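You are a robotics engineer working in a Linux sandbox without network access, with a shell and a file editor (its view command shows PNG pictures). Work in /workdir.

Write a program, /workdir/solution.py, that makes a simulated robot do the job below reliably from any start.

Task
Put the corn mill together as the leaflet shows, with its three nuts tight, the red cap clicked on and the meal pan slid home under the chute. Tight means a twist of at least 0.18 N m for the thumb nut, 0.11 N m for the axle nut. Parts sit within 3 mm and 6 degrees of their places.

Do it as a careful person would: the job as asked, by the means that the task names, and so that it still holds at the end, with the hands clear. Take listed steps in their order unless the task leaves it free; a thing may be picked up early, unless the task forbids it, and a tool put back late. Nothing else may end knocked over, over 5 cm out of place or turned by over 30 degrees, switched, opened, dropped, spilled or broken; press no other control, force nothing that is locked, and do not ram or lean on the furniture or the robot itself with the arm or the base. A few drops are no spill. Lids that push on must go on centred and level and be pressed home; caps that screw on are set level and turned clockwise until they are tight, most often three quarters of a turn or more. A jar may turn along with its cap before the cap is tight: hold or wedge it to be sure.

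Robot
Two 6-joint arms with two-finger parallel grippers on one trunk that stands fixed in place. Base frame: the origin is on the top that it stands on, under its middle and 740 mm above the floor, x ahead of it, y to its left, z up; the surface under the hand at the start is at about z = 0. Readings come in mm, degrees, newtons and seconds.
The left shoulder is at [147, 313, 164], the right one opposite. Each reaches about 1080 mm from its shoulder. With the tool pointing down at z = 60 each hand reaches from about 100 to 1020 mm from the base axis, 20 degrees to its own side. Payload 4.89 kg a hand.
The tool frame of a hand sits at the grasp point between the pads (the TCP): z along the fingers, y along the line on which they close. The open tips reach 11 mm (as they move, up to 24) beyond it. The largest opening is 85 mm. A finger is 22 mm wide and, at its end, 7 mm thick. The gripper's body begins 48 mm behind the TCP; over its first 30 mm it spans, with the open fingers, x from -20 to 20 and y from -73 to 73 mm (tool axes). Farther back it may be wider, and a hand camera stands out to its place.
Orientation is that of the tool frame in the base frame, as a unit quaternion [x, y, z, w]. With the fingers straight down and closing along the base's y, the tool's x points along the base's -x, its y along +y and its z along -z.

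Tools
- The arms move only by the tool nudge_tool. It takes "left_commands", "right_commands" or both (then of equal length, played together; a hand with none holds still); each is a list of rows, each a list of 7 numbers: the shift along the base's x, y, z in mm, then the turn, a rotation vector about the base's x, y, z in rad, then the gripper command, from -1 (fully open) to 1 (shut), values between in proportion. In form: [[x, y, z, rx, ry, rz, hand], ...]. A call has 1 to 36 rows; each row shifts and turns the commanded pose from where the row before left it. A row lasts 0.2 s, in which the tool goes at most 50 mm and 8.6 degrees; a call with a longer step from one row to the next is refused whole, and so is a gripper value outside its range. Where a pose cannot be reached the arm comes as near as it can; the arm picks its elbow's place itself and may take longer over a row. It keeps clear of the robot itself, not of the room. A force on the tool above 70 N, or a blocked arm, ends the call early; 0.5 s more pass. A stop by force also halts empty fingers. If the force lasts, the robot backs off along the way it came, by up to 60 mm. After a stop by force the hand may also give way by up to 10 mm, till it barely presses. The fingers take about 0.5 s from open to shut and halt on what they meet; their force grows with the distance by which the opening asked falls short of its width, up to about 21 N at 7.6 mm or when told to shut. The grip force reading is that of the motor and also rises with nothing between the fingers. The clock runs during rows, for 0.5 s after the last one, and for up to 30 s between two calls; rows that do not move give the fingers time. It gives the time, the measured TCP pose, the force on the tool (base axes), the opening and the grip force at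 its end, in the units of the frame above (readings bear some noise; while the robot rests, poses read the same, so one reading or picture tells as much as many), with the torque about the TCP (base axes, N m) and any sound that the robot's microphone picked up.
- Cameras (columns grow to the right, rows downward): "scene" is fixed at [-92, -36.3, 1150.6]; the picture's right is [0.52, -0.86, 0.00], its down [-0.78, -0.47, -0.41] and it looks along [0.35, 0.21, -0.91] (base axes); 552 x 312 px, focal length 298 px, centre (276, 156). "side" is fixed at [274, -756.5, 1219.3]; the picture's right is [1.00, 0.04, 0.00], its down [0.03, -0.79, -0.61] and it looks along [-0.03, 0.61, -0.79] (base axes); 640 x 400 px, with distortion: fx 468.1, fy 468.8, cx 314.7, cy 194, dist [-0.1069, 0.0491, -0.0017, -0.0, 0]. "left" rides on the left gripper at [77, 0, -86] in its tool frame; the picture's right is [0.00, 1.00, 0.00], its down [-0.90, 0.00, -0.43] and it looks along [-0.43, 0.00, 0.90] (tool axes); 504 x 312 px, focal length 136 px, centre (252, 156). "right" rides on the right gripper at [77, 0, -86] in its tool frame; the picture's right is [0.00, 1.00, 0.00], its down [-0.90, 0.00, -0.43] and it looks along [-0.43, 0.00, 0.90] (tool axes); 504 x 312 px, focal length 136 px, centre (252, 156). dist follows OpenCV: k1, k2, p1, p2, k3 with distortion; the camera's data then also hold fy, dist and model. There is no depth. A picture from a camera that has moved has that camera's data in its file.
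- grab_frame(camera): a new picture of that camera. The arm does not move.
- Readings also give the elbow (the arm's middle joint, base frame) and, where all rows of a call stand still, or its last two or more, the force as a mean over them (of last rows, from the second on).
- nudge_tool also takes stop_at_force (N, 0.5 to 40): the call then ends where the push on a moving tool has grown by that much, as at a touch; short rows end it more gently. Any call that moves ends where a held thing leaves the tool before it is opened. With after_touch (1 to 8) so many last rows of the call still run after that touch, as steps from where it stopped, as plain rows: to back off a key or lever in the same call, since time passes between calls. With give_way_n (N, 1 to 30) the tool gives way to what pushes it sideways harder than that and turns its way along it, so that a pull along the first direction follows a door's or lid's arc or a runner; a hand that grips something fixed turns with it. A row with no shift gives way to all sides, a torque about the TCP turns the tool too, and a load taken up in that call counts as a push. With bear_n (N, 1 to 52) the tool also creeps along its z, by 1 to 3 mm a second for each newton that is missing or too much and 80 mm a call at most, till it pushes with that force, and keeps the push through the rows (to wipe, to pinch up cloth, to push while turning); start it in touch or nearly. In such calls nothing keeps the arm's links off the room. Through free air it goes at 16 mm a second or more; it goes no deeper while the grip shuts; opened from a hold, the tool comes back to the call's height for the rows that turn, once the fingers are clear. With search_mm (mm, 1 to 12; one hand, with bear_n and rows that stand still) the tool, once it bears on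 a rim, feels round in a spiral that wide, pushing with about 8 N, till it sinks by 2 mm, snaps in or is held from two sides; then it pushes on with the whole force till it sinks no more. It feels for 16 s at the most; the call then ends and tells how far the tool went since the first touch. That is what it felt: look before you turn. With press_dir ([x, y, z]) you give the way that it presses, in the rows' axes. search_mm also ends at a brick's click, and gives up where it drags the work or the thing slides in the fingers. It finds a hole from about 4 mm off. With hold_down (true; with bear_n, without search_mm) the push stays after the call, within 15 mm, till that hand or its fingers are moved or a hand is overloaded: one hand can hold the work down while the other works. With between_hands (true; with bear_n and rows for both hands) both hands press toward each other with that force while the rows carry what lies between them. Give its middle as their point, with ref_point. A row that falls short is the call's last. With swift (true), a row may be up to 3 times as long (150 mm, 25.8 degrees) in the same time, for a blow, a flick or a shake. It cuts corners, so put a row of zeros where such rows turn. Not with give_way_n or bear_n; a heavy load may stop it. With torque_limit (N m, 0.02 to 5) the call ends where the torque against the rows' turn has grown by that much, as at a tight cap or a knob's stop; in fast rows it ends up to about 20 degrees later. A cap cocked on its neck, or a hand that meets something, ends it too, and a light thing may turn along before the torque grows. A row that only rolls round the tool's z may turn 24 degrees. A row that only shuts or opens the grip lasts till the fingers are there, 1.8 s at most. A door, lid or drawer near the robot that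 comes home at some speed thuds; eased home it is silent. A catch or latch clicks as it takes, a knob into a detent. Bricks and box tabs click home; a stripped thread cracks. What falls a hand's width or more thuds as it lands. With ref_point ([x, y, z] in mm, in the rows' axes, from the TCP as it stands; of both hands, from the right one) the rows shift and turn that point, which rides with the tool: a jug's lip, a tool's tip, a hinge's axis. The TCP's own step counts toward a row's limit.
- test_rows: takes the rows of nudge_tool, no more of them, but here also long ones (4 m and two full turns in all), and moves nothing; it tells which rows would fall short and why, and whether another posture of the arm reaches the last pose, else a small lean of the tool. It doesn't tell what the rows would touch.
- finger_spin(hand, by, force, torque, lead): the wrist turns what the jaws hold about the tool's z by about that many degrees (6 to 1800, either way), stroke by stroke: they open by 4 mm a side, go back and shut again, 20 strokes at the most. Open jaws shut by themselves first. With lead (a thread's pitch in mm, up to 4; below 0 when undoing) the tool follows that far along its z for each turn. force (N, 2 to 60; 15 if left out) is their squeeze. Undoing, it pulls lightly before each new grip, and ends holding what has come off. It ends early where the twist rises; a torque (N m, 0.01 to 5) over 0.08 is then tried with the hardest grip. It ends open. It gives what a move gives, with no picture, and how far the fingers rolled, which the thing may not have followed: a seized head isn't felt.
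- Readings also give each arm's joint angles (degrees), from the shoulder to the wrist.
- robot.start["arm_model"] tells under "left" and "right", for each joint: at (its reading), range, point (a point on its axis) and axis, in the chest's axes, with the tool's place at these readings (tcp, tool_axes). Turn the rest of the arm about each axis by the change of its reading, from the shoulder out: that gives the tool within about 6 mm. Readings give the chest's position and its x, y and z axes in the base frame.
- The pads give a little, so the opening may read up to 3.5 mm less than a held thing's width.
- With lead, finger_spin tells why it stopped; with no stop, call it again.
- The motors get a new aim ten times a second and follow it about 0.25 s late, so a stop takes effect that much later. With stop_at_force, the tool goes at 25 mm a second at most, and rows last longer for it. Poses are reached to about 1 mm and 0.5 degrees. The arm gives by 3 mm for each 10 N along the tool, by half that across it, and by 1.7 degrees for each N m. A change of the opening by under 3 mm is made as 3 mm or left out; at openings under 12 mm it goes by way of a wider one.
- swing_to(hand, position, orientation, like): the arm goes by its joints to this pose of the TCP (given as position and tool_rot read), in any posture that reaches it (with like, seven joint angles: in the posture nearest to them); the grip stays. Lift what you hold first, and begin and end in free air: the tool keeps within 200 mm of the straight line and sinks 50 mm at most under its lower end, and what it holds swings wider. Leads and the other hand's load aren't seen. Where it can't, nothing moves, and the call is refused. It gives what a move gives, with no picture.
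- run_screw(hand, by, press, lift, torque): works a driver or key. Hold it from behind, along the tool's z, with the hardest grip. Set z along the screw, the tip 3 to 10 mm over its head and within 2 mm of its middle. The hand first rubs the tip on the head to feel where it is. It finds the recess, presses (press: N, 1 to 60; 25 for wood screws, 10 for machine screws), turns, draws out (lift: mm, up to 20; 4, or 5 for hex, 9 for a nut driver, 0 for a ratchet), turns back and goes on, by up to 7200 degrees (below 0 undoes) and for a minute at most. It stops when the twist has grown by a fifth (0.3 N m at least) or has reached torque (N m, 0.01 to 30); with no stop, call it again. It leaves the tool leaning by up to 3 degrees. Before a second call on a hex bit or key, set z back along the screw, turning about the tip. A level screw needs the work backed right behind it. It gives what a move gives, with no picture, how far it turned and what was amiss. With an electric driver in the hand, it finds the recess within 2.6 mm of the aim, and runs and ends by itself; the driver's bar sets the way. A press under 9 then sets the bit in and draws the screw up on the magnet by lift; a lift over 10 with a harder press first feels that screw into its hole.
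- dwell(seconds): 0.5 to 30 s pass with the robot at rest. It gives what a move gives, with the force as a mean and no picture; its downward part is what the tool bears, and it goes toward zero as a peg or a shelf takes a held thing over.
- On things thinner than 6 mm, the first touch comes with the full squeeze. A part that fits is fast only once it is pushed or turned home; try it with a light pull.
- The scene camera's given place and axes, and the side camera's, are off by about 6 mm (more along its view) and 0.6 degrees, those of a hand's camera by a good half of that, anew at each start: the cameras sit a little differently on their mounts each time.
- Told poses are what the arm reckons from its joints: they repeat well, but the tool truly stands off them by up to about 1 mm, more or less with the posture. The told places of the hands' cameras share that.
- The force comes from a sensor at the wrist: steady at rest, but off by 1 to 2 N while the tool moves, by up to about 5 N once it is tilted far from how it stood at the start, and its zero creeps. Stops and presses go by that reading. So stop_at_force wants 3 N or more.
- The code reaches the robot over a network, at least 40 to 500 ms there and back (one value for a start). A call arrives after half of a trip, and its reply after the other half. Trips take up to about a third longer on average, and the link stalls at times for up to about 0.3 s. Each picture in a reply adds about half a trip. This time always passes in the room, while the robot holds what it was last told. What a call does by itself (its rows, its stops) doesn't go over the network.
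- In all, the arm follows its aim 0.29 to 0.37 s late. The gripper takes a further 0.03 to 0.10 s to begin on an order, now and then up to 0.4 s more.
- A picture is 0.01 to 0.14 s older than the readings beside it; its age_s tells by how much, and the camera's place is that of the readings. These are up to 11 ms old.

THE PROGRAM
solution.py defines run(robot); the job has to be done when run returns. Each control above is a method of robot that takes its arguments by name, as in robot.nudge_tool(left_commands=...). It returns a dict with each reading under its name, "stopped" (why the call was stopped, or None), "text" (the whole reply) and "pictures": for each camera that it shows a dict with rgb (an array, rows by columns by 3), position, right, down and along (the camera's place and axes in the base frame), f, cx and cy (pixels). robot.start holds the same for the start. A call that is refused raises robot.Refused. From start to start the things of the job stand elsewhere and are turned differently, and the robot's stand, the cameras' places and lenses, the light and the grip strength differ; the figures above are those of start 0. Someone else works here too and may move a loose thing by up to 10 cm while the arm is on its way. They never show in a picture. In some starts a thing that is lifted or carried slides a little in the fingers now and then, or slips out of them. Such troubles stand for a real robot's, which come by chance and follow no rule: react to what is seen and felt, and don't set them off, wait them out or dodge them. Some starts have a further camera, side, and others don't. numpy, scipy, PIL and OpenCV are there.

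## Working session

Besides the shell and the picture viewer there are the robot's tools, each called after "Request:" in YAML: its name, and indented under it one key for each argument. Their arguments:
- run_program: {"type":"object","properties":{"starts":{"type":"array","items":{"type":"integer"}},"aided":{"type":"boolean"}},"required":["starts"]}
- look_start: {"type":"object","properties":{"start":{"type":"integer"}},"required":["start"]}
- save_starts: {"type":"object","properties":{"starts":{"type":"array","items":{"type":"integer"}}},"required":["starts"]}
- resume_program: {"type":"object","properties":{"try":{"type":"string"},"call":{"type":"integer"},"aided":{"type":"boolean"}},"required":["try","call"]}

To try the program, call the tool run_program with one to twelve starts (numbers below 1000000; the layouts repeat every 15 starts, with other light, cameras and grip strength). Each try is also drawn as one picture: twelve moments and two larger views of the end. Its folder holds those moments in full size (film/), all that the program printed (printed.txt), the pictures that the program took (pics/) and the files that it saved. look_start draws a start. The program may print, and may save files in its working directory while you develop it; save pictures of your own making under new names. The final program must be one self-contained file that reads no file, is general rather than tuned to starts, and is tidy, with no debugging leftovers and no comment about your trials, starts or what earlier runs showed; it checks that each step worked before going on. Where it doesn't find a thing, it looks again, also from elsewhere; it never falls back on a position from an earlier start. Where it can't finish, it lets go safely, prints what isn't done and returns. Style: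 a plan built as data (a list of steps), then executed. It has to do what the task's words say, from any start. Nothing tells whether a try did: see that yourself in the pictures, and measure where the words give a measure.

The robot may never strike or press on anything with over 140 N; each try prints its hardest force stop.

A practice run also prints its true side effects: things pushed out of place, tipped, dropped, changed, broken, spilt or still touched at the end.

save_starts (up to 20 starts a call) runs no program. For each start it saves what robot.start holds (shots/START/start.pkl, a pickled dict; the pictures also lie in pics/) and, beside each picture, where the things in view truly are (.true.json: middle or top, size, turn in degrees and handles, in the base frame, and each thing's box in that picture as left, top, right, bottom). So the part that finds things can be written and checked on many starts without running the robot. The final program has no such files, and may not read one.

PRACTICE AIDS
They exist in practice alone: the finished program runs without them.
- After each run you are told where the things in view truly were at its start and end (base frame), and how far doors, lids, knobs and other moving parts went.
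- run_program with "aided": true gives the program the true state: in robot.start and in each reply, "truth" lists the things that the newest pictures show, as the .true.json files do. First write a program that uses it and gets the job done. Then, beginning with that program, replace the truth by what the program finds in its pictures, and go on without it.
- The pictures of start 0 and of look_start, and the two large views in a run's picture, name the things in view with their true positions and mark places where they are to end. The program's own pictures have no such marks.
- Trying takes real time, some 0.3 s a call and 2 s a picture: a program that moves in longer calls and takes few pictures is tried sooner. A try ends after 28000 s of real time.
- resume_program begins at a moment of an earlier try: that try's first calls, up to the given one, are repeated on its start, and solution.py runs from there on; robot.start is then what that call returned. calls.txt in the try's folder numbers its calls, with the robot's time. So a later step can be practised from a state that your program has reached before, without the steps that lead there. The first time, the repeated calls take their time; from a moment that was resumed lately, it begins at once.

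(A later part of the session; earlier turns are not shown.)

```bash
cd /workdir; cat src/70_fit.py src/80_plan.py dev/rec.py dev/log.py
```

```text
# ---------------------------------------------------------------- fitting a part to the mill

SEAT_PLAY = 2.5
PAN_START = -37.0


@dataclass
class Step:
    """One part's fitting: its seat in the mill's frame, and the height of its foot where it meets its axle, stud or pin."""
    kind: Kind
    skill: callable
    seat: tuple
    entry: float = 0.0
    yaw: float = 0.0
    lowest: float = 0.0
    pitch: float = 0.0
    twist: float = 0.0

    def seat_pose(self, mill):
        return mill @ pose(self.seat, self.yaw)

    def shifts(self, mill):
        """The places, relative to the seat, that the part goes through in the fingers."""
        if self.kind is PAN:
            return [mill[:3, :3] @ by for by in ((0, 0, 0), (PAN_START, 0, 0), (PAN_START, 0, 45), (PAN_START, 0, 90))]
        low, high = max(self.lowest, self.seat[2]), self.entry + 20
        return [(0, 0, z - self.seat[2]) for z in np.linspace(low, high, int((high - low) / 30) + 2)]


def at_height(frame, z):
    return raised(frame, z - frame[2, 3])


def bring_over(cell, side, step, start):
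    """Carries the held part to a pose over its seat, the way round that leaves the hand most room; returns the seat."""
    arm, mill = cell.arms[side], cell.mill_for[side]
    seats = alike(step.kind, step.seat_pose(mill))
    tools = tool_for(arm, seats)
    room = room_along(cell.space(side), tools, step.shifts(mill), open_width(step.kind))
    effort = length((joints_for(side, shifted(tools, start)) - arm.joints) * JOINT_COST)
    best = np.nan_to_num(np.minimum(room, 10) - effort / 50, nan=-np.inf).argmax()
    if room[best] < -4:
        raise Setback(f"there is no room for the hand at the seat of the {step.kind.name}")
    cell.go(side, shifted(tools[best], start))
    return seats[best]


def sink(arm, z, slow=()):
    """Lowers the held part till its foot is at z or it meets something, most gently round the given heights."""
    offset = arm.aim[2, 3] - (arm.aim @ arm.load.pose)[2, 3]
    heights, foot = [], arm.aim[2, 3] - offset
    while foot > z:
        foot = max(foot - (1.6 if any(-2 < foot - height < 7 for height in slow) else 4.5), z)
        heights.append(foot)
    stopped = heights and arm.follow([at_height(arm.aim, height + offset) for height in heights], stop_at_force=TOUCH)
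    if not holds(arm):
        raise Setback(f"the {arm.load.kind.name} left the fingers")
    return bool(stopped)


def thread_on(arm, step, seat, z):
    """Takes the held part down over its axle, stud or pin till its foot is at z."""
    edges = (step.entry, 173, z) if step.entry > 173 > z else (step.entry, z)
    for nudge in ((0, 0, 0), (0, 0, 5), (0, 0, -5)):
        arm.align(tool_for(arm, at_height(seat @ pose(yaw=nudge[2] * (step.kind.period == 90)), step.entry + 4)))
        for _ in range(3):
            sink(arm, z - 1.5, edges)
            before = held_pose(arm)[2, 3]
            if before < z + SEAT_PLAY:
                return
            arm.stay(3, bear_n=8, search_mm=4)
            if held_pose(arm)[2, 3] > before - 3.5:
                break
        if held_pose(arm)[2, 3] < z + SEAT_PLAY:
            return
        arm.move(raised(arm.aim, step.entry + 7 - held_pose(arm)[2, 3]), 12)
    raise Setback(f"the {step.kind.name} does not go on")


def approach(cell, side, step):
    """Brings the held part over its seat and measures it there; returns the seat."""
    seat = bring_over(cell, side, step, (0, 0, step.entry + 20 - step.seat[2]))
    view = measure_load(cell, side)
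    if step.kind in (GRIP, CAP):
        seat = shifted(seat, pin_offset(cell, side, view))
    return seat


def pin_offset(cell, side, view):
    """How far the crank's pin stands from where it would with the crank pointing straight ahead."""
    crank = next(thing for thing in cell.fitted if thing.kind is CRANK)
    straight = cell.mill_for[side] @ pose((0, 0, crank.pose[2, 3] - cell.mill_for[side][2, 3]))
    held = Thing(cell.arms[side].load.kind, held_pose(cell.arms[side]))
    seen = replace(crank, pose=straight @ pose(yaw=yaw_of(crank.pose) - yaw_of(straight)))
    for reach in (8, 3):
        seen = fit(seen, [view], (0.4, 0.4, 0.5, 0, 0, 6), [held, *cell.others(crank)], reach=reach)
    if seen.match < 0.1:
        raise Setback("the crank cannot be made out")
    crank.pose = seen.pose
    return (carry(seen.pose, (PIN_SPAN, 0, 0)) - carry(straight, (PIN_SPAN, 0, 0))) * [1, 1, 0]


def slip_on(cell, side, step):
    """Slips a part over the axle, a stud or the pin, down to its seat or as far as the hand can follow."""
    arm = cell.arms[side]
    seat = approach(cell, side, step)
    thread_on(arm, step, seat, max(step.lowest, seat[2, 3]))
    if held_pose(arm)[2, 3] < seat[2, 3] - 2 * SEAT_PLAY:
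        raise Setback(f"the {step.kind.name} sits too low")
    return seat


def slide_in(cell, side, step):
    """Stands the pan between its rails and slides it to the stop."""
    arm, ahead = cell.arms[side], cell.mill_for[side][:3, 0]
    seat = bring_over(cell, side, step, PAN_START * ahead + 90 * UP)
    measure_load(cell, side)
    start = shifted(seat, PAN_START * ahead)
    arm.move(tool_for(arm, raised(start, 80)))
    come_down(arm, tool_for(arm, raised(start, 12)), 5)
    sink(arm, start[2, 3] - 1, [start[2, 3]])
    if held_pose(arm)[2, 3] > start[2, 3] + SEAT_PLAY:
        raise Setback("the pan does not stand between its rails")
    arm.move(raised(arm.pose, 0.7))
    goal = shifted(arm.aim, (4 - PAN_START) * ahead)
    near = shifted(goal, -10 * ahead)
    arm.follow([*line(arm.aim, near, 4), *line(near, goal, 1.5)], stop_at_force=TOUCH)
    if not holds(arm) or gap(held_pose(arm), seat) > 4:
        arm.move(tool_for(arm, raised(start, 1)), 10)
        raise Setback("the pan does not slide home")
    return seat


def screw_on(cell, side, step):
    """Sets a nut on its thread, runs it down and tightens it."""
    arm = cell.arms[side]
    seat = approach(cell, side, step)
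    start = step.entry - THREAD_LEAD_IN[step.kind]
    thread_on(arm, step, seat, start)
    needed, turned = (start - step.seat[2]) / step.pitch * 360, 0.0
    slack, axis = arm.twist, (seat[:2, 3] + held_pose(arm)[:2, 3]) / 2
    while turned < 2 * needed:
        turn, tight = stroke(arm, step, axis)
        turned += turn
        if tight and tighten(arm, step, slack):
            if turned < 0.6 * needed:
                raise Setback(f"the {step.kind.name} binds before it is down")
            return seat
    raise Setback(f"the {step.kind.name} does not get tight")


THREAD_LEAD_IN = {THUMB_NUT: 5.0, AXLE_NUT: 6.0}
ROLL_A_ROW, ROLL_MARGIN = 23.5, 12.0


def rolls(start, angle, pitch, step=ROLL_A_ROW):
    """Poses that turn the hand clockwise, seen from above, and follow a thread down."""
    count = int(np.ceil(abs(angle) / step))
    return [raised(start, -pitch * turn / 360) @ pose(yaw=turn) for turn in np.linspace(0, angle, count + 1)[1:]]


def stroke(arm, step, axis):
    """Takes a new hold on the nut and turns it as far as the wrist goes; returns the turn and whether it met resistance."""
    ahead, back = (room - ROLL_MARGIN for room in arm.roll_room)
    centred = pose((*axis, arm.aim[2, 3]), yaw_of(arm.aim), 180)
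    backward = [arm.aim, *rolls(centred, -max(back, 1), 0)]
    forward = [backward[-1], *rolls(backward[-1], ahead + max(back, 1), step.pitch)]
    arm.opening = step.kind.hold.width + 8
    rows = arm.commands(arm.aim, backward)
    arm.opening = 0
    rows += arm.commands(backward[-1], forward)
    stopped = arm.call("nudge_tool", **{f"{arm.side}_commands": rows}, torque_limit=0.06)["stopped"]
    arm.aim = arm.pose if stopped else forward[-1]
    arm.load.pose = shifted(arm.load.pose, arm.load.pose[:3, 3] * [-1, -1, 0])
    if not holds(arm):
        raise Setback(f"the {step.kind.name} left the fingers")
    return 2 * JOINT_HIGH[5] - ROLL_MARGIN - arm.roll_room[0], bool(stopped)


def tighten(arm, step, slack):
    """Turns on slowly till the nut bears the twist that it needs, and a good half more; says whether it got there."""
    for _ in range(8):
        missing = 1.5 * step.twist - (arm.twist - slack)
        if missing <= 0:
            return True
        if arm.roll_room[0] < 20:
            return False
        arm.follow(rolls(arm.aim, float(np.clip(missing / 0.013, 3, 10)), 0, 2.5))
    return False


def click_on(cell, side, step):
    """Sets the cap on the pin and presses it till it clicks."""
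    arm = cell.arms[side]
    seat = approach(cell, side, step)
    arm.align(tool_for(arm, at_height(seat, step.entry + 4)))
    sink(arm, seat[2, 3], [step.entry, step.entry - 4])
    arm.stay(3, bear_n=25, search_mm=3)
    if held_pose(arm)[2, 3] > seat[2, 3] + SEAT_PLAY:
        raise Setback("the cap does not click on")
    return seat


# ---------------------------------------------------------------- the job

AXLE_TOP, STUD_TOP, PIN_TOP = 186.0, 116.0, 210.5
STUDS = (STUD_SPAN, -STUD_SPAN)
PLAN = [
    Step(PAN, slide_in, (-71, 0, 10)),
    Step(THRUST_RING, slip_on, (0, 0, 63), AXLE_TOP, lowest=121),
    Step(SLEEVE, slip_on, (0, 0, 71), AXLE_TOP),
    Step(CONE, slip_on, (0, 0, 74), AXLE_TOP, lowest=124),
    Step(WORM, slip_on, (0, 0, 98), AXLE_TOP),
    Step(BURR_RING, slip_on, (0, 0, 80), AXLE_TOP, yaw=90),
    Step(HOPPER, slip_on, (0, 0, 92), AXLE_TOP, yaw=90),
    *(Step(SPACER, slip_on, (0, y, 97), STUD_TOP) for y in STUDS),
    *(Step(THUMB_NUT, screw_on, (0, y, 105), STUD_TOP, pitch=1.0, twist=0.18) for y in STUDS),
    Step(COLLAR, slip_on, (0, 0, 136), AXLE_TOP),
    Step(CRANK, slip_on, (0, 0, 152), AXLE_TOP),
    Step(AXLE_NUT, screw_on, (0, 0, 173), AXLE_TOP, pitch=1.25, twist=0.11),
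    Step(GRIP, slip_on, (PIN_SPAN, 0, 161), PIN_TOP),
    Step(CAP, click_on, (PIN_SPAN, 0, 202), PIN_TOP),
]
ATTEMPTS = 10


def fetch(cell, step):
    """Takes the step's part in a grasp in which it can be fitted; returns the side of the arm that holds it."""
    mill = cell.mill.pose

    def plan_for(thing, things):
        return plan_carry(thing, things, cell.joints, alike(step.kind, step.seat_pose(mill)), step.shifts(mill))

    for _ in range(4):
        if not any(thing.kind is step.kind for thing in cell.loose):
            cell.survey()
        parts = [thing for thing in cell.loose if thing.kind is step.kind]
        if not parts:
            raise Stuck(f"the {step.kind.name} was not found")
        plans = [(plan, thing) for thing in parts if (plan := plan_for(thing, cell.things))]
        if plans:
            plan, thing = max(plans, key=lambda pair: pair[0].worth)
            pick(cell, thing, plan)
            return plan.side
        part = parts[0]
        neighbours = sorted((thing for thing in cell.loose if thing is not part), key=lambda thing: gap(thing.pose, part.pose) - thing.kind.radius)
        if not (stage(cell, part, lambda moved: plan_for(moved, cell.others(part))) or any(stage(cell, thing) for thing in neighbours[:2])):
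            break
    raise Stuck(f"the {step.kind.name} cannot be reached")


def recover(cell):
    """Gets both hands clear and empty after a setback."""
    for side, arm in cell.arms.items():
        if arm.load and not holds(arm):
            kind, last = arm.load.kind, held_pose(arm)
            arm.load = None
            arm.open_to(max(open_width(kind), arm.width + 6))
            cell.loose.append(Thing(kind, pose((*last[:2, 3], 0), yaw_of(last))))
        withdraw(cell, side)
        if arm.load:
            put_back(cell, side)


def carry_out(cell, step):
    for attempt in range(ATTEMPTS):
        try:
            if attempt:
                recover(cell)
            side = fetch(cell, step)
            seat = step.skill(cell, side, step)
            cell.fitted.append(Thing(step.kind, seat, doubt=0))
            let_go(cell, side)
            return side
        except Setback as setback:
            print(f"{step.kind.name}: {setback}")
    raise Stuck(f"the {step.kind.name} could not be fitted")


def run(robot):
    cell, todo = Cell(robot), list(PLAN)
    try:
        cell.prepare()
        while todo:
            carry_out(cell, todo[0])
            todo.pop(0)
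    except (Stuck, Setback) as reason:
        print(f"Not done: {', '.join(step.kind.name for step in todo)} ({reason})")
import pickle, time
np.set_printoptions(suppress=True,precision=2,linewidth=170)
KINDS={k.name:k for k in PARTS+[LEAFLET]}
def true_pose(t):
    P=pose((*t['centre'][:2],t['foot_top_z'][0]),t['yaw'])
    return {'meal pan':P@pose(yaw=90),'mill crank':P@pose((-16.5,0,0)),'leaflet':P@pose(yaw=90)@pose((-96.5,0,0))}.get(t['name'],P)
class Rec:
    """records pictures with readings"""
    def __init__(s,robot):
        s.r=robot; s.start=robot.start; s.Refused=robot.Refused; s.n=0; s.calls=0; s.sound=''; s.rd={k:v for k,v in robot.start.items() if k!='pictures'}; s.tag=''; s.truth=robot.start.get('truth',[])
        for h in SIDES:
            if h in robot.start.get('pictures',{}): s.dump(h,robot.start['pictures'][h],'start')
    def dump(s,h,p,tag):
        pickle.dump(dict(side=h,picture=p,rd={k:v for k,v in s.rd.items() if k not in('text','truth','arm_model')},truth=s.truth,tag=tag),open(f'v{s.n:03d}.pkl','wb')); s.n+=1
    def grab_frame(s,camera):
        r=s.r.grab_frame(camera=camera); s.calls+=1; s.truth=r.get('truth',[]); s.dump(camera,r['pictures'][camera],s.tag); return r
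    def __getattr__(s,name):
        def f(**k):
            r=getattr(s.r,name)(**k); s.calls+=1; s.sound=' '.join(l for l in r['text'].split('\n') if 'sound' in l or 'heard' in l or 'click' in l); s.rd.update({k:v for k,v in r.items() if k!='pictures'}); s.truth=r.get('truth',s.truth); return r
        return f
import traceback
LOG=open('log.txt','w',buffering=1); G={}
def say(*a): print(f"[{G['R'].rd['clock']:.0f}]",*a,file=LOG)
def print(*a,file=None,_p=print):
    if file: _p(*a,file=file)
    else: say('!!',*a)
def tru(kind,near):
    T=[t for t in G['R'].truth if t['name']==kind.name]
    return min(T,key=lambda t:length(true_pose(t)[:3,3]-near[:3,3])) if T else None
def diff(kind,est,frame=None):
    t=tru(kind,est)
    if not t: return 'no truth'
    P=true_pose(t); d=P[:3,3]-est[:3,3]
    if frame is not None: d=d@frame[:3,:3]
    return f"true-est {d.round(1)} yaw {wrap(yaw_of(P)-yaw_of(est),kind.period) if kind.period else 0:.1f} tilt {t['tilt']}/{lean_of(est):.1f}"
def wrapf(name,before=None,after=None):
    f=globals()[name]
    def g(*a,**k):
        s=before(*a,**k) if before else None
        r=f(*a,**k)
        if after: after(r,s,*a,**k)
        return r
    globals()[name]=g
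def _pick0(cell,thing,plan):
    G['R'].tag='pick '+thing.kind.name; say('PICK',thing.kind.name,thing.pose[:2,3].round(),plan.side,'lean %.0f'%(180-lean_of(plan.grasp)),'worth %.1f'%plan.worth,'park %.0f'%-plan.park[0],'call',G['R'].calls)
def _pick1(r,s,cell,thing,plan):
    a=cell.arms[plan.side]; say('  lifted w',a.width,'held',a.load.pose[:3,3],diff(a.load.kind,held_pose(a),a.pose))
wrapf('pick',_pick0,_pick1)
def _m0(cell,side): G['R'].tag='held '+cell.arms[side].load.kind.name; return cell.arms[side].load.pose.copy()
def _m1(r,s,cell,side):
    a=cell.arms[side]; say('  measured',(a.load.pose-s)[:3,3],'match %.2f'%G['match'],diff(a.load.kind,held_pose(a),a.pose))
wrapf('measure_load',_m0,_m1)
def _f1(r,s,*a,**k): G['match']=r.match
wrapf('fit',None,_f1)
def _s1(r,s,arm,z,slow=()):
    h=held_pose(arm); say('  sink to %.1f'%z,'stop' if r else 'free','foot',(h[:3,3]-G['c'].mill_for[arm.side][:3,3]*[1,1,0]).round(1),'F',arm.force,diff(arm.load.kind,h),G['R'].sound)
wrapf('sink',None,_s1)
def _st1(r,s,arm,step,regrip=None): say('  stroke',np.round(r[0]),r[1],'T',arm.twist,'F',arm.force,'w',arm.width,diff(arm.load.kind,held_pose(arm)),G['R'].sound)
wrapf('stroke',None,_st1)
def _t1(r,s,arm,step,slack): say('  tighten',r,'T',arm.twist,'slack',slack,G['R'].sound)
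wrapf('tighten',None,_t1)
def _p1(r,s,cell,side,view): say('  pin',r,'match %.2f'%G['match'],diff(CRANK,next(t for t in cell.fitted if t.kind is CRANK).pose))
wrapf('pin_offset',None,_p1)
_stay=Arm.stay
def stay(self,rows=1,**o):
    p=self.pose; r=_stay(self,rows,**o)
    if o: say('  stay',o,'moved',(self.pose-p)[:3,3].round(1),'F',self.force,(r or '')[:70],diff(self.load.kind,held_pose(self)) if self.load else '',G['R'].sound)
    return r
Arm.stay=stay
def _c1(r,s,cell,step):
    G['R'].tag='done '+step.kind.name; cell.look(r)
    t=tru(step.kind,cell.fitted[-1].pose); m=cell.mill.pose
    say('DONE',step.kind.name,t and ((true_pose(t)[:3,3]-m[:3,3]*[1,1,0]).round(1),t['yaw'],t['tilt']),'call',G['R'].calls)
    pickle.dump(dict(cams={h:cell.cameras[h].correction for h in SIDES},mill=cell.mill.pose,mill_for=cell.mill_for,leaflet=cell.leaflet.pose,pts=cell.table_points,
       loose=[(t.kind.name,t.pose,t.match) for t in cell.loose],fitted=[(t.kind.name,t.pose) for t in cell.fitted],call=G['R'].calls,opening={h:cell.arms[h].opening for h in SIDES}),open(f'state{len(cell.fitted):02d}.pkl','wb'))
wrapf('carry_out',None,_c1)
_prepare=Cell.prepare
def prepare(self):
    G['c']=self
    if 'STATE' in globals():
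        S=pickle.loads(STATE); self.mill=Thing(MILL,S['mill'],doubt=0); self.mill_for=S['mill_for']; self.leaflet=Thing(LEAFLET,S['leaflet'],doubt=3); self.table_points=S['pts']
        for h in SIDES: self.cameras[h].correction=S['cams'][h]
        self.loose=[Thing(KINDS[n],p,m) for n,p,m in S['loose']]; self.fitted=[Thing(KINDS[n],p,doubt=0) for n,p in S['fitted']]; return
    G['R'].tag='cal'; _prepare(self)
    say('prepared',{h:self.mill_for[h][:3,3] for h in SIDES},len(self.loose),[(t.kind.name,round(t.match,2)) for t in self.loose if t.match<.45])
Cell.prepare=prepare
if 'STATE' in globals(): PLAN=PLAN[len(pickle.loads(STATE)['fitted']):]
_run=run
def run(robot):
    G['R']=Rec(robot)
    try: _run(G['R'])
    except Exception: say('CRASH',traceback.format_exc())
    say('END')
```

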